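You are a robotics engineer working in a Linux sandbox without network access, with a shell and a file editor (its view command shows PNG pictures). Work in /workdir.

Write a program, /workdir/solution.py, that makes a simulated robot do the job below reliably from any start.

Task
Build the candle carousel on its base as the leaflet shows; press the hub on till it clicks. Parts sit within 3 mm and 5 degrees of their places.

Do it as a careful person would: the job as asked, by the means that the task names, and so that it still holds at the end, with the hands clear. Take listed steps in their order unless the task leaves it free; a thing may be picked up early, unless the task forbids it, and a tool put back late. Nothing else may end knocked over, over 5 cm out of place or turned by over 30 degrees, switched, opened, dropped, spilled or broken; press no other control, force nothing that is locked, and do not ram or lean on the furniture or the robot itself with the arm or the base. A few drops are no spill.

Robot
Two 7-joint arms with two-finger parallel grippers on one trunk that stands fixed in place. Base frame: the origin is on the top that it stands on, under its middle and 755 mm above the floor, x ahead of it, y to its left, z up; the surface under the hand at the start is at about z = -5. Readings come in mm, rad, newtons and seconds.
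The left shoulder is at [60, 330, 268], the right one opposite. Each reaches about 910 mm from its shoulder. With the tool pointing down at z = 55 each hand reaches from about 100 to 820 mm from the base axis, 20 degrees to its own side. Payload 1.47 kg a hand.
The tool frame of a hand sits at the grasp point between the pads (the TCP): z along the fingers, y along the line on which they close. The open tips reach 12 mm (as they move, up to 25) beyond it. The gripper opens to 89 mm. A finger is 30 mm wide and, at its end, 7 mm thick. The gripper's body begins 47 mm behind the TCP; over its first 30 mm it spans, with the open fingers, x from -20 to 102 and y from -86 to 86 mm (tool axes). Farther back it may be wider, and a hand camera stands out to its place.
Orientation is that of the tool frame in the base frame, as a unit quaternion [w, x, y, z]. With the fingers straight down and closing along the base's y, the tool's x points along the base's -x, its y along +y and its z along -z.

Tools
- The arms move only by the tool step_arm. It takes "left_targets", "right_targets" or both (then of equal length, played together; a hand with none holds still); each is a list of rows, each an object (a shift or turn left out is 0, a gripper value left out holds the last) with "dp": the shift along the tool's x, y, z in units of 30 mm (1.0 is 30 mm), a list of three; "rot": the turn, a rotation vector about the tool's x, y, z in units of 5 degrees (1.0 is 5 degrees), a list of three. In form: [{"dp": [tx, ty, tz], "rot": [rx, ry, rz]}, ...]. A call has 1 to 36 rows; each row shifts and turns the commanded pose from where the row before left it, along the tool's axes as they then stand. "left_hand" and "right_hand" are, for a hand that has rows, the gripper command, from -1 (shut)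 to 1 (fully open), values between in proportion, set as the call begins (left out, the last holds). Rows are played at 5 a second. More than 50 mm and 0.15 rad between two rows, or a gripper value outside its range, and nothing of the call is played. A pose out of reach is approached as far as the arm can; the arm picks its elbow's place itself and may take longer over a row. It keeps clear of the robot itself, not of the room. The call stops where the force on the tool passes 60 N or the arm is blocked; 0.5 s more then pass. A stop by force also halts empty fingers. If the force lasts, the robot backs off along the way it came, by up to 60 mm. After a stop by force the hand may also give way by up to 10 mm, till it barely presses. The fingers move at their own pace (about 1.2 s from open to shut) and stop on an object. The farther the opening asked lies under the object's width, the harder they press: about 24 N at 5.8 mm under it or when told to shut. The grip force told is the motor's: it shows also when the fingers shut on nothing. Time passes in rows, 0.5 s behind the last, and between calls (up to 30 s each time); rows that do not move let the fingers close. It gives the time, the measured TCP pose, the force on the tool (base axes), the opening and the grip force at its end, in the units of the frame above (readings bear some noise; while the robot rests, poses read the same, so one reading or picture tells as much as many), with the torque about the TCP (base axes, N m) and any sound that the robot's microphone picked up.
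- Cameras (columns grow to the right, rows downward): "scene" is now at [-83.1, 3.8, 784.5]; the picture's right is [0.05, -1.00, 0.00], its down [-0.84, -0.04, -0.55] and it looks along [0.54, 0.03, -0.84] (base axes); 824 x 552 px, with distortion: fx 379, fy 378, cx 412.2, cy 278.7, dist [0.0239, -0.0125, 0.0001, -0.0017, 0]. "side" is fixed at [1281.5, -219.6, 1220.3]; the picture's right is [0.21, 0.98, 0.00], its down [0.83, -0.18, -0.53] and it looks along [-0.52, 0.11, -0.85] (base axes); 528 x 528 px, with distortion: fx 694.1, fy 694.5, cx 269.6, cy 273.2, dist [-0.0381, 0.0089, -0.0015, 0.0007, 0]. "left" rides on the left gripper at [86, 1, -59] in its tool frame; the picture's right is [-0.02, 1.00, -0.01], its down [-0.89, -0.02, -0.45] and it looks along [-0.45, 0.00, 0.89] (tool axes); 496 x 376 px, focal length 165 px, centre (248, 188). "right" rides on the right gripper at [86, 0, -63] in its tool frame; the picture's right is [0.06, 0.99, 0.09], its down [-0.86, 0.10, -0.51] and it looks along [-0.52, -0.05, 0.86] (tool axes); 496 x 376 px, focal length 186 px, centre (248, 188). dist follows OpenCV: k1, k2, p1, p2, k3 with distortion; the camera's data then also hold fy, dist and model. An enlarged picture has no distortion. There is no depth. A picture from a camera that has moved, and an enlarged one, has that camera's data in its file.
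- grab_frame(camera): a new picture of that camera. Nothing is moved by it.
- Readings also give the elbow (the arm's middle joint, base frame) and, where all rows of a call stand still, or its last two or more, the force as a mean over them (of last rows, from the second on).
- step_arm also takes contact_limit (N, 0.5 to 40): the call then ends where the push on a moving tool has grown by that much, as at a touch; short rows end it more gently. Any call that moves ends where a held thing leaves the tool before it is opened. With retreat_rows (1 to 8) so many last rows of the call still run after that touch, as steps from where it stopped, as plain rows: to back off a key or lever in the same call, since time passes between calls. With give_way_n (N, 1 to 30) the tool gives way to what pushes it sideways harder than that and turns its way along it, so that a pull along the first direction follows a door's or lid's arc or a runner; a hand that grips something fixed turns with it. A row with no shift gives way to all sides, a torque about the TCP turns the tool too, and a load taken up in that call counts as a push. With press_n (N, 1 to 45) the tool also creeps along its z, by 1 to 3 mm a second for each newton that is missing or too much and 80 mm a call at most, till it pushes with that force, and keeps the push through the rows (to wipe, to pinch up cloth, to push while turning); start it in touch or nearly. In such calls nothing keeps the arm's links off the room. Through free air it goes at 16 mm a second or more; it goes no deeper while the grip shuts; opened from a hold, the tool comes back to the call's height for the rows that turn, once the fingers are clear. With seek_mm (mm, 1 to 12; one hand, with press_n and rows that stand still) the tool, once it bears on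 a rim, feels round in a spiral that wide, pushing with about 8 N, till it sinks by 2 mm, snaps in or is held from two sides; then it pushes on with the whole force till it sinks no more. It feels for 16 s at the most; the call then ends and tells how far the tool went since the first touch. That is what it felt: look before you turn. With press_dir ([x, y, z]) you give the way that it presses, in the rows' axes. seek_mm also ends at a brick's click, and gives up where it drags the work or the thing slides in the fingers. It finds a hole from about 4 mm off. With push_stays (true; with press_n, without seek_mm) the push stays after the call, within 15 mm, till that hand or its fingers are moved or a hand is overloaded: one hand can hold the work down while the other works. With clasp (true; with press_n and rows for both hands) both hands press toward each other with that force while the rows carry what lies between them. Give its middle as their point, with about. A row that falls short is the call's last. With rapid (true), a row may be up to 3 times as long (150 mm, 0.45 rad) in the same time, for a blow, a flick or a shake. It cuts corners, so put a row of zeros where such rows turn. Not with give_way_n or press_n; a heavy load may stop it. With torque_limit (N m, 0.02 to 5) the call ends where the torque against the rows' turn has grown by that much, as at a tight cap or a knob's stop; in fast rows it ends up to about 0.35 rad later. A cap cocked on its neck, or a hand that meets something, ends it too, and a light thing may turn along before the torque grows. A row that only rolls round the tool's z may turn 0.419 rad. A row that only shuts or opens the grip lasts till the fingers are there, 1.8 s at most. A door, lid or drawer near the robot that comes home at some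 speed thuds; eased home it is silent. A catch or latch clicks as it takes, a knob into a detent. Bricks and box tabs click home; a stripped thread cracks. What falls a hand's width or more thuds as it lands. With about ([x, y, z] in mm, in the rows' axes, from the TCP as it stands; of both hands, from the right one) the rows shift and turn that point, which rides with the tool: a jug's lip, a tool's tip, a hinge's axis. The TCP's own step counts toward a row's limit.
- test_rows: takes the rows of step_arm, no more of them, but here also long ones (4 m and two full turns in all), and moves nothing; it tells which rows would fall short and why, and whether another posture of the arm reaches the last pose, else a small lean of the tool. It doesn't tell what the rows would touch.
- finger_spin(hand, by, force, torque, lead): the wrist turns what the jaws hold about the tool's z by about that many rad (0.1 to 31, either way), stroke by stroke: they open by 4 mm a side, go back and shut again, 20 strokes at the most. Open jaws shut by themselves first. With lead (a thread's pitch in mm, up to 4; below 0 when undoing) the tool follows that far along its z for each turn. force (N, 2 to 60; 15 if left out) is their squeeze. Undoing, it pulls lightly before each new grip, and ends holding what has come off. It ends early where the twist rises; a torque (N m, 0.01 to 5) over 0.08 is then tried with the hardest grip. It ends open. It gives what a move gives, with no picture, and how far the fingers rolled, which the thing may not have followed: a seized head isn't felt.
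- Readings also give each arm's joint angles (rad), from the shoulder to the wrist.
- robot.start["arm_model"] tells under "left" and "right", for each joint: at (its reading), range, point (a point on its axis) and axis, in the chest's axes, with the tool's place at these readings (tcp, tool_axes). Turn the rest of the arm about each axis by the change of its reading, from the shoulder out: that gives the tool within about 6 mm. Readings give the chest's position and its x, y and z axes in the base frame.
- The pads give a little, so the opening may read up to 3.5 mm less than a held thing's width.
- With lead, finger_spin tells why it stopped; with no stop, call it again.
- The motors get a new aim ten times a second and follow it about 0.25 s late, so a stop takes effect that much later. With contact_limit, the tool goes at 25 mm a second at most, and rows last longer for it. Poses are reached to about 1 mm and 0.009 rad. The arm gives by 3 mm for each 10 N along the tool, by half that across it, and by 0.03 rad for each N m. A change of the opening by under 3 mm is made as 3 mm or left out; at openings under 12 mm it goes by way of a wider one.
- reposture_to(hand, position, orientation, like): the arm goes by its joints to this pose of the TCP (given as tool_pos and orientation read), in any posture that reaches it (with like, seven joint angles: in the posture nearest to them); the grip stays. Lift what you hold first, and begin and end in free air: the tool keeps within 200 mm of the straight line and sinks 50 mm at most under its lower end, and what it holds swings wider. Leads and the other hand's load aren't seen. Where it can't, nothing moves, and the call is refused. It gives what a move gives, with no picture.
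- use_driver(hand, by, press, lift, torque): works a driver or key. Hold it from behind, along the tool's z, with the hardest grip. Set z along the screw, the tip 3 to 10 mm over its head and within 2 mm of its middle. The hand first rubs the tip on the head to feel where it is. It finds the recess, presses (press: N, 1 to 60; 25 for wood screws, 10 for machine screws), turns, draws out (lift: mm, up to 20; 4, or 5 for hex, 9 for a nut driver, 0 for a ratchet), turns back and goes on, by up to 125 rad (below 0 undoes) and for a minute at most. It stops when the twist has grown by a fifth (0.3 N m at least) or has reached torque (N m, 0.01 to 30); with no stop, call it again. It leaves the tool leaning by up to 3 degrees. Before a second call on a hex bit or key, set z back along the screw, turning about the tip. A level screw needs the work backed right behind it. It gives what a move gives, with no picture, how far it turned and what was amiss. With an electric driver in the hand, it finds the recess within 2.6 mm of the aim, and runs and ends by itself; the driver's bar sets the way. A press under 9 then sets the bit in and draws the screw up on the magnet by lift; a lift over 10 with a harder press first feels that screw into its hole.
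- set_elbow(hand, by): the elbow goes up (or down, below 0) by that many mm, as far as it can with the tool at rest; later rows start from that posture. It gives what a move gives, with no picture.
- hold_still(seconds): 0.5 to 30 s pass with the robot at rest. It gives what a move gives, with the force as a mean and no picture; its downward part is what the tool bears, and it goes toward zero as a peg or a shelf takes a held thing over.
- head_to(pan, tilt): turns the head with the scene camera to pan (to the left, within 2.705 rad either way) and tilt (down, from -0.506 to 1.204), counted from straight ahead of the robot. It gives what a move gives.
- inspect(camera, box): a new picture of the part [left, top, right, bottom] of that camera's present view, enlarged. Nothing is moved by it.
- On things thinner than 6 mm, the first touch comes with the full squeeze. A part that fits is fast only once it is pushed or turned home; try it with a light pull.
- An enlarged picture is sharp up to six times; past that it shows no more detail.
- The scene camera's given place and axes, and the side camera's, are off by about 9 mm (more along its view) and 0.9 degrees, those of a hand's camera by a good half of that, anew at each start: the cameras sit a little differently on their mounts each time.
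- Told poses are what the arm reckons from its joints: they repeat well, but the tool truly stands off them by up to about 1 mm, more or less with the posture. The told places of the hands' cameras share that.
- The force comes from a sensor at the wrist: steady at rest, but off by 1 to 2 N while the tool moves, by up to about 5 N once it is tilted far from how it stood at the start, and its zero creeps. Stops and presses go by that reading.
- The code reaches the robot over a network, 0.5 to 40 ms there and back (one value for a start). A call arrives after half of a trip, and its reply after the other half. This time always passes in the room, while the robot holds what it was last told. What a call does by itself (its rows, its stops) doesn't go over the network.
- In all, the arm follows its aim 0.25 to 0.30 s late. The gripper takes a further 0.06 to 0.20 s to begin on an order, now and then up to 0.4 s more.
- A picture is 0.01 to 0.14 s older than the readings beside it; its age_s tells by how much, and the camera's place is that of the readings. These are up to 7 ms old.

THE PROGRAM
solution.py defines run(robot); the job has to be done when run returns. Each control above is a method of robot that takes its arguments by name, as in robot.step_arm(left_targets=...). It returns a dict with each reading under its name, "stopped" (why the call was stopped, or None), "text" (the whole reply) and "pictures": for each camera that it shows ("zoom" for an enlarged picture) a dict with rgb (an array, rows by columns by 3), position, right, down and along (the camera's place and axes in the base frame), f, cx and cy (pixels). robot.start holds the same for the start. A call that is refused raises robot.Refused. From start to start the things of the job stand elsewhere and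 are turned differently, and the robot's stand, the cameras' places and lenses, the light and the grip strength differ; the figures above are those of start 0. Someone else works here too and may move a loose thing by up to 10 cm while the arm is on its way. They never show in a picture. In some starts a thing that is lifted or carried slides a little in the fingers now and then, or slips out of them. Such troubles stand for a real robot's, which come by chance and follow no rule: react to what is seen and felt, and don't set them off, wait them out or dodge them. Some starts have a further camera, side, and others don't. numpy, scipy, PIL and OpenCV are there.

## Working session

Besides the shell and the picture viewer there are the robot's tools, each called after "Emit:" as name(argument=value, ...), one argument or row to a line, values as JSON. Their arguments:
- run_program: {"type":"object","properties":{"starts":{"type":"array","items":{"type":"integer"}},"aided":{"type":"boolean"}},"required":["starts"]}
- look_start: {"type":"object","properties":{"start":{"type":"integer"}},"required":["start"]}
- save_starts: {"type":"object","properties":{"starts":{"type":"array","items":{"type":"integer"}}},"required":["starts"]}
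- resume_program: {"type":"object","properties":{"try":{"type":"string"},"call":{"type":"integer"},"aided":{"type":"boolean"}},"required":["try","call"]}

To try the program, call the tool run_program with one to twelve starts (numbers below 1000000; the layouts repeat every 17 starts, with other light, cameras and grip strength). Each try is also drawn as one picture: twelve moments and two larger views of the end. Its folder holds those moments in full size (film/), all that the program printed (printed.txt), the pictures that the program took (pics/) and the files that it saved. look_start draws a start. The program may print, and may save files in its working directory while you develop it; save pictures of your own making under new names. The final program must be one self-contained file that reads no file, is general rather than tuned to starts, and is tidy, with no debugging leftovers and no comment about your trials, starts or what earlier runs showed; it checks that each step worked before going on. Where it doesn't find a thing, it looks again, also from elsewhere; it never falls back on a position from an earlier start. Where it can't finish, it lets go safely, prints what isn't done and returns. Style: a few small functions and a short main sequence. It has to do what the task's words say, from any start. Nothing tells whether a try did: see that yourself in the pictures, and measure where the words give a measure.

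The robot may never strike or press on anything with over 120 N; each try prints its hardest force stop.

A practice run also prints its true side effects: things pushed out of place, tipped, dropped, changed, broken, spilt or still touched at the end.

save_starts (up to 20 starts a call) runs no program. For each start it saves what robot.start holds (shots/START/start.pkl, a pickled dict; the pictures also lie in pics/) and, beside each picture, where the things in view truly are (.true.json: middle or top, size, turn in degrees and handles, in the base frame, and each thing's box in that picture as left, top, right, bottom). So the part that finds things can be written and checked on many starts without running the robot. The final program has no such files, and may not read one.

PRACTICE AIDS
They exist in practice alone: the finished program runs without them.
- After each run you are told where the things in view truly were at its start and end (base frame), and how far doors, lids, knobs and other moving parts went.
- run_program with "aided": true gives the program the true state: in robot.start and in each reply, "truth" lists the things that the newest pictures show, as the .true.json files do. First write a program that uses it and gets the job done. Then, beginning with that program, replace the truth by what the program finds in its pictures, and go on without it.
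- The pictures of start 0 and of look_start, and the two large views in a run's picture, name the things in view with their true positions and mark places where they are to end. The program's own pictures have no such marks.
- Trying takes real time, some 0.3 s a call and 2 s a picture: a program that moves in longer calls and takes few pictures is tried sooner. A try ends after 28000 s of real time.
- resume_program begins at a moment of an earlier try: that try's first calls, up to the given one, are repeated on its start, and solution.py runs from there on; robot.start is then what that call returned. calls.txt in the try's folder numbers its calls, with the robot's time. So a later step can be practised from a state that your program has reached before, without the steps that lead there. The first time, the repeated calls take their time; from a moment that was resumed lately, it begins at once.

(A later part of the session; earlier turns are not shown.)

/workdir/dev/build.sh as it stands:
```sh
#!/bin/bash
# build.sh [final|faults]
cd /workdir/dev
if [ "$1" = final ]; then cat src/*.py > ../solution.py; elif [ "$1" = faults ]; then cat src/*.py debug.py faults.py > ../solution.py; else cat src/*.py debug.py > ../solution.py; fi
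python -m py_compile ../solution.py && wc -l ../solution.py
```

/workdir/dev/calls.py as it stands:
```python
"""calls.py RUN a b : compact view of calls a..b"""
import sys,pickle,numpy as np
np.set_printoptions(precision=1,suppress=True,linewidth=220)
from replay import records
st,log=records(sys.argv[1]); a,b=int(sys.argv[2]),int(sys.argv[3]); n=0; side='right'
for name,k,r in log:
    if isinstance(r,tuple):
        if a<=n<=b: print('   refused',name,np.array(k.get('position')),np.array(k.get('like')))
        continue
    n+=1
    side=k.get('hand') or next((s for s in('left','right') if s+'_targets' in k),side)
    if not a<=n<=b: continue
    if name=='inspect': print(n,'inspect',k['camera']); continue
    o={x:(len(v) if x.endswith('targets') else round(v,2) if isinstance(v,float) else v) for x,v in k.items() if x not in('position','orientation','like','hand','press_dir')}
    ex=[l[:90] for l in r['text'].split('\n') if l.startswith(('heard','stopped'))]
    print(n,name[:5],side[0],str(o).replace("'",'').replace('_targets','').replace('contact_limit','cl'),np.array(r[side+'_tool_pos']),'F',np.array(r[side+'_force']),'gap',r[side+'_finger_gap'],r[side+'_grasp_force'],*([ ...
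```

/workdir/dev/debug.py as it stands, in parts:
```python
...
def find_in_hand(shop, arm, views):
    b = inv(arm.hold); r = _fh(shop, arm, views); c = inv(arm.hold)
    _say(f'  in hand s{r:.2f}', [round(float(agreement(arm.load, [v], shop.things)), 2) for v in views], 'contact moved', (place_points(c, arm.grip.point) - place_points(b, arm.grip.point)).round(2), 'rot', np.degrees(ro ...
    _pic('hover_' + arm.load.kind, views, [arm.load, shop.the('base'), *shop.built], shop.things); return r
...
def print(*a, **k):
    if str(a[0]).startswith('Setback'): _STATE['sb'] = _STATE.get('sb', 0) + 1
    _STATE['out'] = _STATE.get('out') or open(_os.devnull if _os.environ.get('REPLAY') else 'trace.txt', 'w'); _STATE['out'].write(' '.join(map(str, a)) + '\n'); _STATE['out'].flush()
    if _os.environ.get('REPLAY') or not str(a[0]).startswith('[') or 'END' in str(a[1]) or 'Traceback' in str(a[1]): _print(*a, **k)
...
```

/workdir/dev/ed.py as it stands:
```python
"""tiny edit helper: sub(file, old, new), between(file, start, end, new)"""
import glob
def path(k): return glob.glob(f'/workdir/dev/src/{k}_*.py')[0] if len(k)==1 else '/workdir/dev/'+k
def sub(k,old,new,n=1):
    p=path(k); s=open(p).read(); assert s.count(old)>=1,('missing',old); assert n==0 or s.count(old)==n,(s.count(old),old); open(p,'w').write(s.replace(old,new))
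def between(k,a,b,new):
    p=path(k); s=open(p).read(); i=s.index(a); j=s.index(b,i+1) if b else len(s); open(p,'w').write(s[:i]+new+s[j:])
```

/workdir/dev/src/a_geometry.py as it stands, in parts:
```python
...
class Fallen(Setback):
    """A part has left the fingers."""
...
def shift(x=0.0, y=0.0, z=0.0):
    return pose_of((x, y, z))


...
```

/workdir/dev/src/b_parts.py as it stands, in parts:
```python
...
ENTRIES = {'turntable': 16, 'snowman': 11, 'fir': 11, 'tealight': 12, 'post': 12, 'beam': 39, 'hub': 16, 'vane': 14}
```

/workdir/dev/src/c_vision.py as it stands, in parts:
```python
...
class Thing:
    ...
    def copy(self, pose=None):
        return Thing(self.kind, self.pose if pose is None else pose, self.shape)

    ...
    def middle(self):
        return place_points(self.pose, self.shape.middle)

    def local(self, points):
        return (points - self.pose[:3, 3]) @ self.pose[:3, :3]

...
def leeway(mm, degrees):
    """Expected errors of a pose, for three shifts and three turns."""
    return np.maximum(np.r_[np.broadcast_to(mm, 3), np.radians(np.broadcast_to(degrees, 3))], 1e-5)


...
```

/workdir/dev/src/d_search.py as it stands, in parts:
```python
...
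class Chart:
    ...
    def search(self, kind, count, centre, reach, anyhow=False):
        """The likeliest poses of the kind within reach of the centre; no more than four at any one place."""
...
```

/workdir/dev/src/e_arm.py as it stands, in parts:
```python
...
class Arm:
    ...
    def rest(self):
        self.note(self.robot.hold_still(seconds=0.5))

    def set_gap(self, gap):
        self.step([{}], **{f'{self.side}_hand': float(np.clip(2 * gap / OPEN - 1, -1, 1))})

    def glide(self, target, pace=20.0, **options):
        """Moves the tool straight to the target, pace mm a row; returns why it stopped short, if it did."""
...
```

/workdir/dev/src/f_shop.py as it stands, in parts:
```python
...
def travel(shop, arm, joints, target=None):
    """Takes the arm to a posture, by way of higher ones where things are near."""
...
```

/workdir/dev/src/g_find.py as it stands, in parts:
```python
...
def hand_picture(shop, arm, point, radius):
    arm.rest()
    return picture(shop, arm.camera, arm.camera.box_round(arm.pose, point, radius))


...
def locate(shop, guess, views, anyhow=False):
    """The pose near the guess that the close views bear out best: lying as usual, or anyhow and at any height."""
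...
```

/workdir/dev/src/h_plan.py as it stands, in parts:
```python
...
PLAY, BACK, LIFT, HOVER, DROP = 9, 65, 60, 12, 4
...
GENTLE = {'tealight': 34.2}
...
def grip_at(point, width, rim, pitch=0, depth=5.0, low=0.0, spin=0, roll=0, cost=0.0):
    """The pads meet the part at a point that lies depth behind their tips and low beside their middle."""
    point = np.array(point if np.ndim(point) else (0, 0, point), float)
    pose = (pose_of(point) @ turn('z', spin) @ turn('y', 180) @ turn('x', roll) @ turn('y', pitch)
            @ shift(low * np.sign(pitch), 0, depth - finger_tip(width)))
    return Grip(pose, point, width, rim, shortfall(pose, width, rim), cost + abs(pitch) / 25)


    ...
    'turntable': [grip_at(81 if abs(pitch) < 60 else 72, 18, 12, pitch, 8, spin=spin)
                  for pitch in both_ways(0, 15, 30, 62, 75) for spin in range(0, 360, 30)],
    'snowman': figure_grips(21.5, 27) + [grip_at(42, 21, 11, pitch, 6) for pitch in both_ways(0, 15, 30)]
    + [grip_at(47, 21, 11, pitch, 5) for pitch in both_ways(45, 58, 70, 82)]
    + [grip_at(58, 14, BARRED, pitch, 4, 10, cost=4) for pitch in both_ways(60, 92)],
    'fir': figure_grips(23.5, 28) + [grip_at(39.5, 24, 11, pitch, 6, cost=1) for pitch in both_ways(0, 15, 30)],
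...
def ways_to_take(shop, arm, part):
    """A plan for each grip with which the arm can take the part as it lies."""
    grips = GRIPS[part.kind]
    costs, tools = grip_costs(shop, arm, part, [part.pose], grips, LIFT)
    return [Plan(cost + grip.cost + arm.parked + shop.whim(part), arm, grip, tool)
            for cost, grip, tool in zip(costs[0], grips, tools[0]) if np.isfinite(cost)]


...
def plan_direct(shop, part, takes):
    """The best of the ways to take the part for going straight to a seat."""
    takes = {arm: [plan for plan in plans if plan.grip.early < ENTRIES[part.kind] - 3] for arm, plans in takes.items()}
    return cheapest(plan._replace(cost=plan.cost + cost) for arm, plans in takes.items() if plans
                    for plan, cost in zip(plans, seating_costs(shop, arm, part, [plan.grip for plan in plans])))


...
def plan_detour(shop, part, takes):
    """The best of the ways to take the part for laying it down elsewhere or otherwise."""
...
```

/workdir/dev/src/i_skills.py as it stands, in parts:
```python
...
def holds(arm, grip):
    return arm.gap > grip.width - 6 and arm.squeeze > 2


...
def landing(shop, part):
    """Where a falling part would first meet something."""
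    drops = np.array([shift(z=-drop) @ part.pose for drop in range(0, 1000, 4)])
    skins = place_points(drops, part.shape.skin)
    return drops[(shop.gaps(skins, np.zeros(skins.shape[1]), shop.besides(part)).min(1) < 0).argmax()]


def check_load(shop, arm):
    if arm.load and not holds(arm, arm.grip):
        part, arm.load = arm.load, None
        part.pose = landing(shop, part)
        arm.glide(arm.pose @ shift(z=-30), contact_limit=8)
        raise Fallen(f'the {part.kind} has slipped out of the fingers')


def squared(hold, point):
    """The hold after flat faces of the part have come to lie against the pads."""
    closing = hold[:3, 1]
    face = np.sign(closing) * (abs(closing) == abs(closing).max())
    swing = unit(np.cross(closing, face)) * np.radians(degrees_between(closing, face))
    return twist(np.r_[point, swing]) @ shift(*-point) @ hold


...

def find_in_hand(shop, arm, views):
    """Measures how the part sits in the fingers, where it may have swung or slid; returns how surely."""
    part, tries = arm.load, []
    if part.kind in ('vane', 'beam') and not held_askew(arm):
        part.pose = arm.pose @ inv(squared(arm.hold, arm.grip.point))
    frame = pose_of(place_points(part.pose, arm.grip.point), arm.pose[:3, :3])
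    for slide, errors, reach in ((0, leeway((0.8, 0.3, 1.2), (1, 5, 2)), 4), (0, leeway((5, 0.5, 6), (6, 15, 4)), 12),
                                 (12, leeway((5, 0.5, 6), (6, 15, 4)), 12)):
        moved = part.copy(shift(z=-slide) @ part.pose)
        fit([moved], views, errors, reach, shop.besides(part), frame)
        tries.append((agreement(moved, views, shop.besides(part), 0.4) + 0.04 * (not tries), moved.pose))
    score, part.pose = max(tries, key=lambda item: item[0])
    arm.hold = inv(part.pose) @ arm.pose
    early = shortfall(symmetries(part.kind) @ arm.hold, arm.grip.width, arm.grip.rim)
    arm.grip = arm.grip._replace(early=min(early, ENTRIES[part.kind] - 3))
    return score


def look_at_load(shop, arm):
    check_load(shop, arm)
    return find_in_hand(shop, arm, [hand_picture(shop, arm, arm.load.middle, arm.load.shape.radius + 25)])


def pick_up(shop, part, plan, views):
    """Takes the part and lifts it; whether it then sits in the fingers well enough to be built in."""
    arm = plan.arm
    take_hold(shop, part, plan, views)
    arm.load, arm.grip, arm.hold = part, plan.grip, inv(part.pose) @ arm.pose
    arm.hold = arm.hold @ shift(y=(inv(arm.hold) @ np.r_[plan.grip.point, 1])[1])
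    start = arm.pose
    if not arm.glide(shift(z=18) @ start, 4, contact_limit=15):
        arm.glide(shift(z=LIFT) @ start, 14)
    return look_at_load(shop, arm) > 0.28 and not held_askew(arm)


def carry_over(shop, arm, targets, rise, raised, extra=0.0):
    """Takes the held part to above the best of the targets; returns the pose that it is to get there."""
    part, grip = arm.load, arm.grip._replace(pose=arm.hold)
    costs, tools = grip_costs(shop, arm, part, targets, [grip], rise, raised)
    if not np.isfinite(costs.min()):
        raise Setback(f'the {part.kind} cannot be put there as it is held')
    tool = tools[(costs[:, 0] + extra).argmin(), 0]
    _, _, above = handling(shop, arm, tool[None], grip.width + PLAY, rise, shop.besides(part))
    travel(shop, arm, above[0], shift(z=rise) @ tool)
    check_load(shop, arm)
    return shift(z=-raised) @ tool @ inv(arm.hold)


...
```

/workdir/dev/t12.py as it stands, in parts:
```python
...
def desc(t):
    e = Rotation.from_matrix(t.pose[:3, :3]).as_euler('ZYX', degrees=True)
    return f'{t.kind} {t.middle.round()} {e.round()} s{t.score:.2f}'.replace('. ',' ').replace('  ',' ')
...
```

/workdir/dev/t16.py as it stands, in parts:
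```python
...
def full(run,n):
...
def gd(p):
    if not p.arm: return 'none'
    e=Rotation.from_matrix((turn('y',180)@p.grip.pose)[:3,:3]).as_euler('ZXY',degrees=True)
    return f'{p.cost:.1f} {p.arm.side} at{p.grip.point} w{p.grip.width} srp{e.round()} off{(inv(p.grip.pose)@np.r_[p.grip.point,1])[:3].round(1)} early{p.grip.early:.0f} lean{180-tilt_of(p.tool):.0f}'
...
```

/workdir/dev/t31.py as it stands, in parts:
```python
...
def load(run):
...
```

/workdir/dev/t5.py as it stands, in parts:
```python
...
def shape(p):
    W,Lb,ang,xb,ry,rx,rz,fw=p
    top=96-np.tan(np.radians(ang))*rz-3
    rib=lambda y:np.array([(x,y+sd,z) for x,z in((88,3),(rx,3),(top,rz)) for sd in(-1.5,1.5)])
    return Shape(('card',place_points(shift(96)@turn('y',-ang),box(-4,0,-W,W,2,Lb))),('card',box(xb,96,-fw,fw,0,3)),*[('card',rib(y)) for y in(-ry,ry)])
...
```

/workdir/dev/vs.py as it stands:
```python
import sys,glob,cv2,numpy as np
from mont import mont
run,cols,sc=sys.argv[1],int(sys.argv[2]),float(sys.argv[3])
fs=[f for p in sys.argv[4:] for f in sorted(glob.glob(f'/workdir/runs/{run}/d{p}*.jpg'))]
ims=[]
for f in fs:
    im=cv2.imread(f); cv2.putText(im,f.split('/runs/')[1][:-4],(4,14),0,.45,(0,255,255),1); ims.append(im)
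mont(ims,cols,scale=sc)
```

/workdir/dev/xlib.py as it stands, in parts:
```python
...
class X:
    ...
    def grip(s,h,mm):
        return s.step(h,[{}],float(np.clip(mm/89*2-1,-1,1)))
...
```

View /workdir/runs/037_start319/film.png

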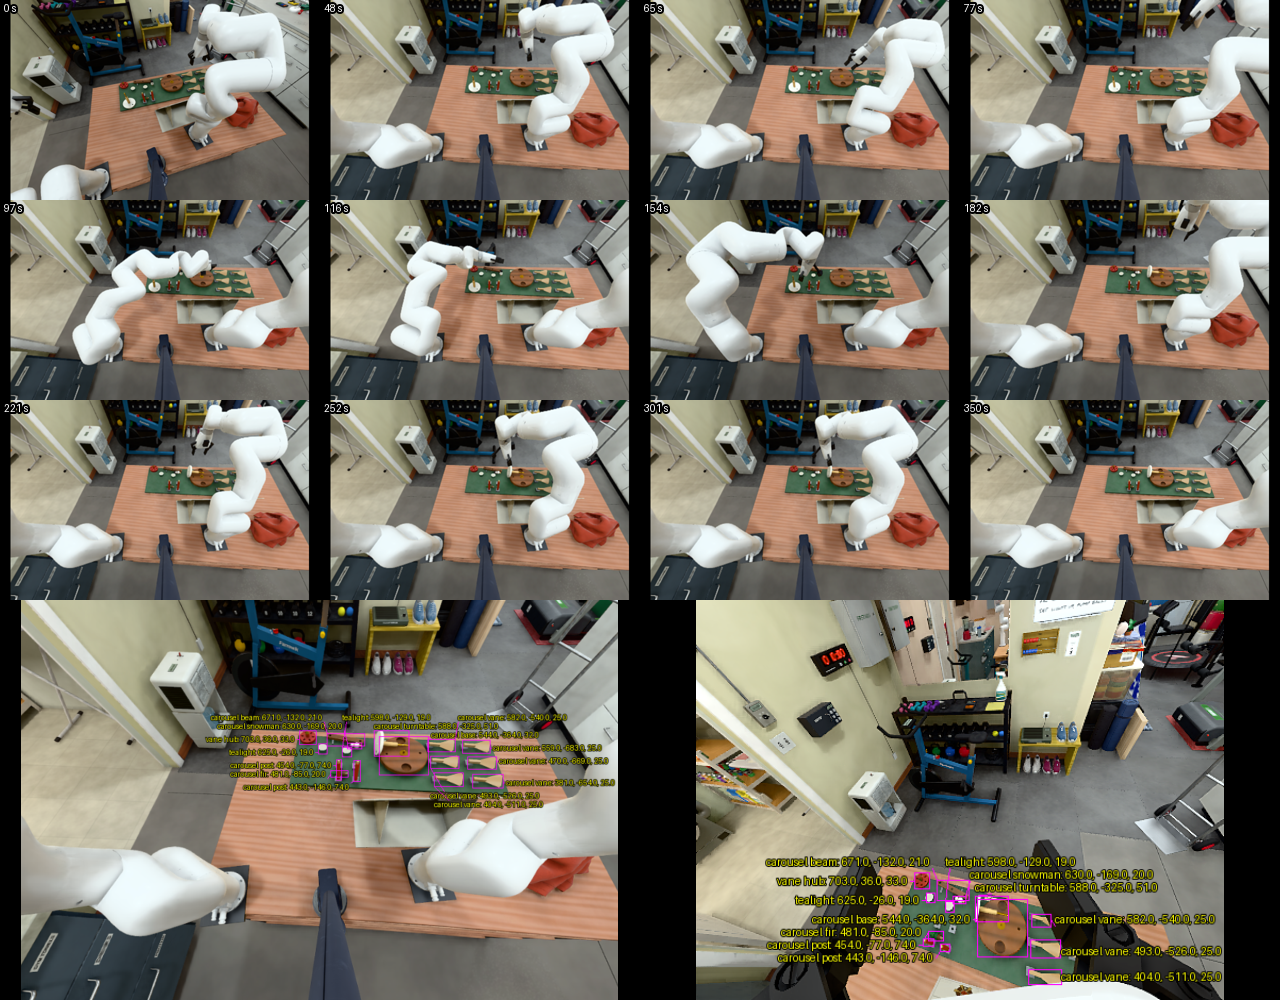

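```bash
cd /workdir/dev; python vs.py 037_start319 1 1.2 '0127_*' ; python calls.py 037_start319 84 96 | cut -c1-220; cat t16.py; cat t12.py | head -30
```

```text
84 repos r {} [573.6  13.6 362.2] F [0.7 0.1 0.8] gap 27.3 0.0
85 repos r {} [495.1  43.3 170.9] F [0.1 0.1 0.2] gap 27.3 0.1
86 hold_ r {seconds: 0.5} [495.9  42.8 170.6] F [0.1 0.1 0.7] gap 27.3 0.1
87 inspect right
88 step_ r {right: 3, cl: 8} [495.   42.4 119.4] F [0.2 0.1 0.6] gap 27.3 0.2
89 step_ r {right: 5, cl: 6} [495.   42.6 107. ] F [-0.1  0.   0.8] gap 27.3 0.1
90 step_ r {right: 1, right_hand: -1.0} [495.   42.7 107.1] F [-0.2  0.3  0.9] gap 18.1 27.4
91 step_ r {right: 5, cl: 15} [494.6  43.1 125.3] F [0.  0.2 0.5] gap 14.3 1.0
92 step_ r {right: 3} [494.4  42.  126.4] F [0.1 0.  0.6] gap 8.1 27.8 stopped in row 1 (right hand): the held thing left the tool; the commanded pose is now the
93 step_ r {right: 2, cl: 8} [494.9  41.9 156.8] F [ 0.  -0.2 -0.5] gap 8.1 28.5
94 repos r {} [558.9 -72.3 210.3] F [ 0.  -0.4  0. ] gap 8.1 28.7
95 repos r {} [ 599.1 -210.7  279.7] F [-0.3 -0.7 -0.4] gap 8.1 28.0
96 step_ r {right: 1, right_hand: 1.0} [ 599.  -210.2  280.5] F [-0.2 -0.4  0.9] gap 88.8 0.1
"""t16.py RUN CASE: plans for a saved study case"""
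from t12 import *
def full(run,n):
    s0,g,views,o=case(f'/workdir/runs/{run}/case{n:04d}.pk')
    class R: Refused=Exception
    r=R(); r.start=pickle.load(open(f'/workdir/runs/{run}/log00.pk','rb'))
    shop=Shop(r); shop.wary=0; shop.floor=s0.floor; shop.things=s0.things+[o]
    for a in shop.arms: a.joints=PARKED.copy()
    for k in PARTS:
        for t in shop.loose(k):
            try: t is o or accept_if_seated(shop,t)
            except (StopIteration,ValueError): pass
    return shop,o,views
def gd(p):
    if not p.arm: return 'none'
    e=Rotation.from_matrix((turn('y',180)@p.grip.pose)[:3,:3]).as_euler('ZXY',degrees=True)
    return f'{p.cost:.1f} {p.arm.side} at{p.grip.point} w{p.grip.width} srp{e.round()} off{(inv(p.grip.pose)@np.r_[p.grip.point,1])[:3].round(1)} early{p.grip.early:.0f} lean{180-tilt_of(p.tool):.0f}'
if __name__=='__main__':
    shop,part,views=full(sys.argv[1],int(sys.argv[2]))
    print(desc(part),[t.kind for t in shop.built])
    for t in shop.things:
        if t is not part and norm(t.middle-part.middle)<110: print('  ',desc(t),part.local(t.middle).round(1))
    t0=time.time(); takes={a:ways_to_take(shop,a,part) for a in shop.arms}; print(time.time()-t0)
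    for p in sorted(sum(takes.values(),[]),key=lambda p:p.cost)[:12]: print(gd(p))
    if any(takes.values()): print('direct',gd(plan_direct(shop,part,takes))); print('detour',gd(plan_detour(shop,part,takes)),time.time()-t0)
from lib import *
def desc(t):
    e = Rotation.from_matrix(t.pose[:3, :3]).as_euler('ZYX', degrees=True)
    return f'{t.kind} {t.middle.round()} {e.round()} s{t.score:.2f}'.replace('. ',' ').replace('  ',' ')
def case(f):
    vs,th,floor,g,old=pickle.load(open(f,'rb'))
    shop=Shop.__new__(Shop); shop.built=[]; shop.floor=floor; shop.things=[Thing(k,p,s and Shape(*s)) for k,p,s in th]
    o=Thing(g[0],old[0]); o.score=old[1]
    return shop,Thing(*g),[View(a if a.ndim==3 else cv2.imdecode(a,1),b,f,ce,[Balls(*x) for x in bl]) for a,b,f,ce,bl in vs],o
if __name__=='__main__':
  for f in sorted(sum((glob.glob(p) for p in sys.argv[2:]),[])):
    shop,g,views,o=case(f)
    if g.kind not in sys.argv[1]: continue
    t0=time.time(); a=locate(shop,g,views); t1=time.time(); b=locate(shop,g,views,(0,15,30,45),True)
    print(f[-12:-3],desc(o),'|',desc(a)[len(g.kind):],f'{t1-t0:.0f}s |',desc(b)[len(g.kind):],f'{time.time()-t1:.0f}s')
```

View /workdir/dev/v.png

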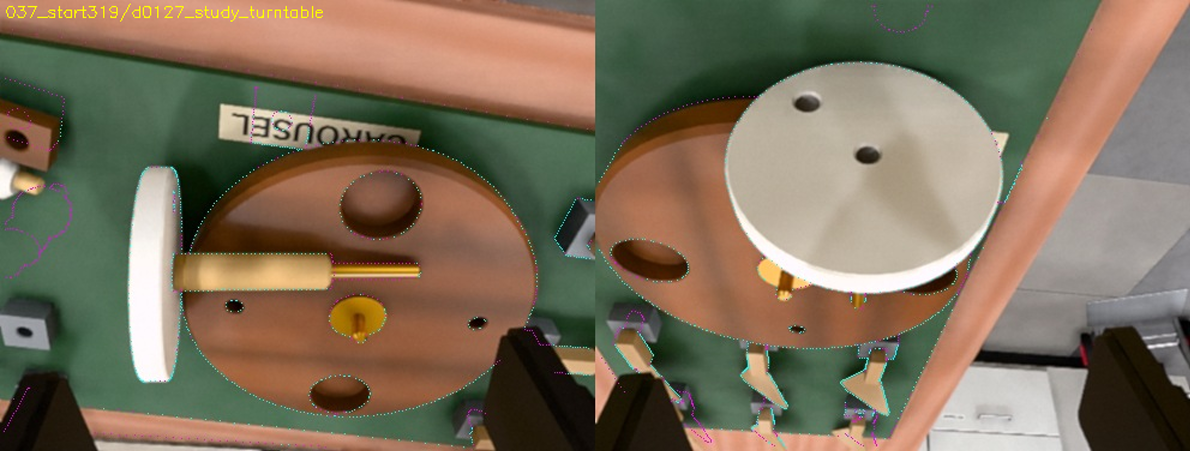

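```bash
cd /workdir/dev; cat > t39.py <<'EOF'
"""all slips in the debug runs: gaps round them"""
import sys,glob,pickle,re
for d in sorted(sum((glob.glob('../runs/'+p) for p in sys.argv[1:]),[])):
    try: tr=open(d+'/trace.txt').read()
    except OSError: continue
    if 'slipped' not in tr and 'slid' not in tr: continue
    L=[]
    for p in sorted(glob.glob(d+'/log*.pk')):
        with open(p,'rb') as f:
            while f.peek(1):
                r=pickle.load(f)
                if isinstance(r,tuple) and isinstance(r[2],dict): r[2].pop('pictures',0); L.append(r)
    lines=tr.split('\n'); n=0; side='right'; held=0
    for l in lines:
        m=re.match(r'\[(\d+)\]',l)
        if m: n=int(m[1])
        m=re.search(r'(plan|detour) \S+ (left|right)',l)
        if m: side=m[2]
        if ' held ' in l and 'gap' in l: held=n
        if 'slipped' in l or 'slid' in l:
            print(d[8:],l[9:32],'held@',held,'@',n,' '.join(f"{i+1}:{r[0][0]}z{r[2][side+'_tool_pos'][2]:.0f}/{r[2][side+'_finger_gap']}/{r[2][side+'_grasp_force']:.0f}" for i,r in list(enumerate(L))[max(n-3,held-1):n+5] if side+'_tool_pos' in r[2]))
EOF
python t39.py '02[5-9]*' '03*'
```

```text
030_start24 the tealight has slippe held@ 260 @ 262 260:sz43/36.8/9 261:sz62/36.8/9 262:sz103/32.8/0 263:sz133/33.1/0 264:rz536/32.8/0 265:rz888/32.8/0 266:rz888/32.8/0 267:hz888/32.8/0
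032_start101 the snowman has slipped held@ 144 @ 165 163:sz135/34.6/0 164:hz135/34.6/0 165:sz135/0.0/20 166:sz146/0.0/20 167:rz219/0.0/20 168:rz286/0.0/20 169:sz287/88.9/0 170:hz286/88.9/0
032_start101 the hub has slipped out held@ 590 @ 593 591:sz71/16.7/28 592:sz112/16.7/0 593:sz115/0.0/22 594:rz317/0.0/22 595:rz539/0.0/22 596:rz889/0.0/22 597:rz888/0.0/22 598:hz887/0.0/22
032_start101 the hub has slipped out held@ 625 @ 641 639:sz250/16.7/28 640:sz250/30.8/0 641:hz250/30.8/0 642:sz250/0.0/23 643:sz279/0.0/23 644:rz450/0.0/23 645:rz621/0.0/23 646:rz890/0.0/23
032_start102 the tealight has slippe held@ 235 @ 245 243:hz90/37.1/8 246:sz104/37.1/8 247:sz104/50.9/0 248:hz104/50.9/0 249:sz104/33.6/0 250:sz134/33.6/0
032_start102 the beam has slipped ou held@ 442 @ 454 452:hz217/24.0/26 455:sz233/24.0/26 456:sz233/38.1/0 457:hz233/38.1/0 458:sz233/0.0/21 459:sz262/0.0/21
032_start103 the turntable has slipp held@ 88 @ 103 101:hz173/17.9/27 104:sz188/17.9/28 105:sz187/32.0/0 106:hz187/32.0/0 107:sz187/0.0/23 108:sz217/0.0/22
032_start103 the fir has slipped out held@ 231 @ 247 245:hz142/37.1/0 246:sz148/2.9/25 247:sz157/0.0/20 248:rz244/0.0/20 249:rz336/0.0/20 250:sz336/88.8/0 251:hz336/88.8/0
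032_start103 the post has slipped ou held@ 420 @ 430 428:hz170/16.0/28 431:sz186/16.0/28 432:sz186/29.6/0 433:hz186/29.6/0 434:sz186/8.8/28 435:sz216/8.8/28
032_start103 the beam has slipped ou held@ 567 @ 572 570:hz109/24.3/27 572:rz246/0.0/21 573:sz273/0.0/20 574:rz888/0.0/20 575:rz889/0.0/21 576:rz889/0.0/21 577:hz889/0.0/21
033_start208 the turntable has slipp held@ 81 @ 81 81:sz109/18.0/20 82:sz128/15.8/1 83:sz168/7.9/20 84:sz198/7.9/20 85:rz270/7.9/19 86:rz352/7.9/20
033_start210 the turntable has slipp held@ 79 @ 81 79:sz107/17.9/24 80:sz125/17.9/24 81:sz167/8.1/22 82:sz197/8.1/24 83:rz370/8.1/24 84:rz561/8.1/24 85:rz888/8.1/24 86:rz887/8.1/24
033_start210 the turntable has slipp held@ 113 @ 113 113:sz107/17.9/24 114:sz125/15.6/1 115:sz167/8.1/24 116:sz197/8.1/23 117:rz279/8.1/24 118:rz369/8.1/24
033_start216 the hub has slipped out held@ 465 @ 467 465:sz51/16.7/28 466:sz81/0.0/22 467:sz89/0.0/22 468:rz119/0.0/23 469:rz161/0.0/23 470:rz289/0.0/22 471:sz289/88.9/0 472:hz289/88.9/0
033_start218 the turntable has slipp held@ 89 @ 90 89:sz108/18.0/28 90:sz126/8.1/23 91:sz156/8.1/28 92:rz197/8.1/28 93:rz240/8.1/28 94:rz334/8.1/28 95:rz537/8.1/28
033_start218 the fir has slipped out held@ 219 @ 219 219:sz69/23.5/28 220:sz87/23.5/28 221:sz129/23.5/0 222:sz159/23.5/27 223:rz246/23.5/28 224:rz342/23.5/28
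033_start218 the post has slipped ou held@ 422 @ 428 427:rz265/15.7/28 428:rz276/0.0/24 429:sz306/0.0/23 430:rz609/0.0/22 431:rz888/0.0/23 432:rz887/0.0/22 433:hz887/0.0/22
034_start212 the hub has slipped out held@ 470 @ 472 470:sz50/16.8/28 471:sz68/16.8/28 472:sz109/0.0/16 473:sz139/0.0/22 474:rz550/0.0/23 475:rz889/0.0/23 476:rz888/0.0/22 477:rz888/0.0/23
034_start217 the fir has slipped out held@ 279 @ 289 287:rz137/26.8/20 288:rz114/26.8/20 289:rz95/0.0/16 290:sz105/0.0/16 291:rz154/0.0/16 292:rz201/0.0/17 293:rz291/0.0/16 294:sz291/88.8/0
034_start221 the beam has slipped ou held@ 403 @ 405 403:sz42/24.0/28 404:sz60/24.0/28 405:sz102/0.0/11 406:sz132/0.0/23 407:rz530/0.0/22 408:rz888/0.0/22 409:rz887/0.0/22 410:rz887/0.0/23
034_start224 the snowman has slipped held@ 145 @ 149 147:sz102/21.1/28 148:hz102/21.1/28 150:rz100/20.8/28 151:rz100/20.8/28 152:rz102/20.8/27 153:rz104/20.8/28 154:rz112/20.8/28
037_start308 the turntable has slipp held@ 81 @ 90 88:rz183/18.0/28 89:rz177/18.0/28 90:rz170/8.1/28 91:sz200/8.1/28 92:rz292/8.1/28 93:rz389/8.1/28 94:rz584/8.1/28 95:rz891/8.1/28
037_start308 the turntable has slipp held@ 147 @ 153 152:rz192/0.0/23 153:sz192/0.0/23 154:rz235/0.0/22 155:rz279/0.0/23 156:rz372/0.0/23 157:rz562/0.0/23 158:rz889/0.0/24
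037_start310 the hub has slipped out held@ 447 @ 453 452:rz158/16.8/28 453:rz189/0.0/21 454:sz219/0.0/22 455:rz890/0.0/21 456:rz889/0.0/21 457:sz889/0.0/21 458:hz889/0.0/22
037_start319 the turntable has slipp held@ 90 @ 92 90:sz107/18.1/27 91:sz125/14.3/1 92:sz126/8.1/28 93:sz157/8.1/28 94:rz210/8.1/29 95:rz280/8.1/28 96:sz280/88.8/0 97:hz280/88.8/0
```

```bash
cd /workdir/dev; cat faults.py; python - <<'EOF'
from ed import *
sub('i','''    return arm.gap > grip.width - 6 and arm.squeeze > 2
''','''    return arm.gap > max(grip.width - 5, 3) and arm.squeeze > 2
''')
between('i','def check_load(shop, arm):','def squared(','')
sub('i','''def find_in_hand(shop, arm, views):''','''def find_in_hand(shop, arm, views, slides=(0, 12)):''')
between('i','''    for slide, errors, reach in ((0, leeway((0.8''','''        moved = part.copy(shift(z=-slide)''','''    tight, wide = leeway((0.8, 0.3, 1.2), (1, 5, 2)), leeway((5, 0.5, 6), (6, 15, 4))
    for slide, errors, reach in (0, tight, 4), *((slide, wide, 12) for slide in slides):
''')
sub('i','''    arm.grip = arm.grip._replace(early=min(early, ENTRIES[part.kind] - 3))
    return score

''','''    arm.grip = arm.grip._replace(point=part.local(frame[:3, 3]), early=min(early, ENTRIES[part.kind] - 3))
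    return score


def check_load(shop, arm):
    """Makes sure that the fingers still have the part. One that has slid to a thinner place is lifted back."""
    while arm.load and not holds(arm, arm.grip):
        part, height = arm.load, arm.load.middle[2]
        arm.set_gap(GENTLE.get(part.kind, 0))
        view = hand_picture(shop, arm, part.middle, part.shape.radius + 50)
        arm.grip = arm.grip._replace(width=arm.gap)
        if not holds(arm, arm.grip):
            arm.load, part.pose = None, landing(shop, part)
            arm.glide(arm.pose @ shift(z=-30), contact_limit=8)
            raise Fallen(f'the {part.kind} has slipped out of the fingers')
        print(f'The {part.kind} has slid in the fingers.')
        find_in_hand(shop, arm, [view], range(0, 61, 12))
        arm.glide(shift(z=max(height - part.middle[2], 0)) @ arm.pose, 4, contact_limit=15)

''')
between('i','''    start = arm.pose
    if not arm.glide(shift(z=18)''','''    return look_at_load(shop, arm) > 0.28''','''    stopped = arm.glide(shift(z=18) @ arm.pose, 4, contact_limit=15)
    check_load(shop, arm)
    arm.glide(shift(z=LIFT - 18) @ arm.pose, 14, **({'contact_limit': 10} if stopped else {}))
''')
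sub('h','''                  for pitch in both_ways(0, 15, 30, 62, 75) for spin in range(0, 360, 30)],
''','''                  for pitch in both_ways(0, 15, 30, 62, 75) for spin in range(0, 360, 30)]
    + [grip_at(height, 18, 12, pitch, 3.5, spin=spin, cost=2)
       for height, pitch in ((72, 66), (55, 82)) for pitch in both_ways(pitch) for spin in range(0, 360, 30)],
''')
EOF
python t16.py 037_start319 127; grep -h -B1 -A1 'step_arm stopped' ../runs/03[3-7]*/trace.txt | grep -A1 ' held .*gap' | grep stopped | cut -c1-200 | head
```

```text
_FAULTS = {(357.2, 160.8, 331.3): ['base', 'snowman', 'hub'], (365.6, 139.7, 340.7): ['tealight', 'beam', 'vane'], (385.2, 71.3, 357.2): ['turntable', 'fir', 'post']}
_hv = hover
def hover(shop, arm, radius):
    faults = _FAULTS.get(tuple(shop.robot.start['left_tool_pos']), [])
    if 'base' in faults:
        faults.remove('base'); b = shop.the('base'); b.pose = shift(30, 70) @ b.pose @ turn('z', 20); _say('FAULT base')
    r = _hv(shop, arm, radius); k = arm.load.kind
    if k in faults and (k != 'vane' or len(shop.built) == 12):
        faults.remove(k); _say('FAULT drop', k); arm.glide(shift(12, 9, 15) @ arm.pose); arm.set_gap(arm.gap + 14); arm.rest(); arm.set_gap(GENTLE.get(k, 0)); check_load(shop, arm)
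    return r
turntable [ 578 -317  40.] [ 69 72 175.] s0.46 []
   mat [ 527 -319  1.] [81 -0 0.] s0.00 [ 30.8 -49.5  94.9]
   base [ 544 -364  35.] [85 -0 0.] s0.00 [-12.6 -19.5 120.9]
0.05914592742919922
[81]    ! step_arm stopped in row 4 (left hand): the held thing left the tool; the commanded pose is now the measured one
[466]    ! step_arm stopped in row 5 (right hand): the held thing left the tool; the commanded pose is now the measured one
[90]    ! step_arm stopped in row 5 (left hand): the held thing left the tool; the commanded pose is now the measured one
[472]    ! step_arm stopped in row 3 (left hand): the held thing left the tool; the commanded pose is now the measured one
[405]    ! step_arm stopped in row 4 (left hand): the held thing left the tool; the commanded pose is now the measured one
[92]    ! step_arm stopped in row 1 (right hand): the held thing left the tool; the commanded pose is now the measured one
```

```bash
cd /workdir/dev; python - <<'EOF'
from ed import *
sub('i','''        arm.set_gap(GENTLE.get(part.kind, 0))
        view = hand_picture(''','''        arm.rest()
        view = hand_picture(''')
between('i','''    stopped = arm.glide(shift(z=18)''','''    return look_at_load(shop, arm) > 0.28''','''    for rise, pace in (18, 4), (LIFT - 18, 14):
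        arm.glide(shift(z=rise) @ arm.pose, pace, contact_limit=15)
        check_load(shop, arm)
''')
sub('i','''    travel(shop, arm, above[0], shift(z=rise) @ tool)
    check_load(shop, arm)
    return shift(z=-raised) @ tool @ inv(arm.hold)
''','''    travel(shop, arm, above[0], shift(z=rise) @ tool)
    check_load(shop, arm)
    return shift(z=-raised) @ tool @ inv(grip.pose)
''')
EOF
cat > t40.py <<'EOF'
from t16 import *
shop,part,views=full(sys.argv[1],int(sys.argv[2])); shop.things.remove(part)
part=locate(shop,part,views,True); shop.things.append(part); print(desc(part))
takes={a:ways_to_take(shop,a,part) for a in shop.arms}
for p in sorted(sum(takes.values(),[]),key=lambda p:p.cost)[:12]: print(gd(p))
if any(takes.values()): print('direct',gd(plan_direct(shop,part,takes))); print('detour',gd(plan_detour(shop,part,takes)))
EOF
python t40.py 037_start319 127;python t40.py 037_start319 133
```

```text
turntable [ 588 -326  50.] [ 1 39 100.] s0.73
8.4 right at[ 0.  0. 55.] w18 srp[-120.    0.   82.] off[ 0.  -0.  22.1] early0 lean18
8.4 right at[ 0.  0. 55.] w18 srp[ 60.  -0. -82.] off[ 0.   0.  22.1] early0 lean18
9.0 right at[ 0.  0. 72.] w18 srp[-120.    0.   66.] off[ 0.  -0.  22.1] early0 lean33
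9.0 right at[ 0.  0. 72.] w18 srp[ 60.   0. -66.] off[ 0.   0.  22.1] early0 lean33
9.9 right at[ 0.  0. 55.] w18 srp[-150.    0.   82.] off[ 0.   0.  22.1] early0 lean26
10.0 right at[ 0.  0. 55.] w18 srp[ 30.   0. -82.] off[ 0.  -0.  22.1] early0 lean26
direct 12.3 right at[ 0.  0. 72.] w18 srp[ 60.   0. -66.] off[ 0.   0.  22.1] early0 lean33
detour 16.5 right at[ 0.  0. 55.] w18 srp[-120.    0.   82.] off[ 0.  -0.  22.1] early0 lean18
turntable [ 588 -325  50.] [-15 -53 102.] s0.71
8.3 right at[ 0.  0. 55.] w18 srp[-30.   0.  82.] off[ 0.  -0.  22.1] early0 lean17
8.3 right at[ 0.  0. 55.] w18 srp[150.   0. -82.] off[ 0.   0.  22.1] early0 lean17
8.7 right at[ 0.  0. 72.] w18 srp[-30.   0.  66.] off[ 0.  -0.  22.1] early0 lean32
8.7 right at[ 0.  0. 72.] w18 srp[150.   0. -66.] off[ 0.   0.  22.1] early0 lean32
10.4 right at[ 0.  0. 55.] w18 srp[-60.   0.  82.] off[ 0.   0.  22.1] early0 lean28
10.5 right at[ 0.  0. 55.] w18 srp[120.   0. -82.] off[ 0.  -0.  22.1] early0 lean28
direct 11.2 right at[ 0.  0. 72.] w18 srp[150.   0. -66.] off[ 0.   0.  22.1] early0 lean32
detour 16.8 right at[ 0.  0. 55.] w18 srp[-30.   0.  82.] off[ 0.  -0.  22.1] early0 lean17
```

```bash
cd /workdir/dev; sed -i 's/^def find_in_hand(shop, arm, views):/def find_in_hand(shop, arm, views, *a):/; s/r = _fh(shop, arm, views); c = inv(arm.hold)/r = _fh(shop, arm, views, *a); c = inv(arm.hold)/' debug.py; ./build.sh
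```

```text
2197 ../solution.py
```

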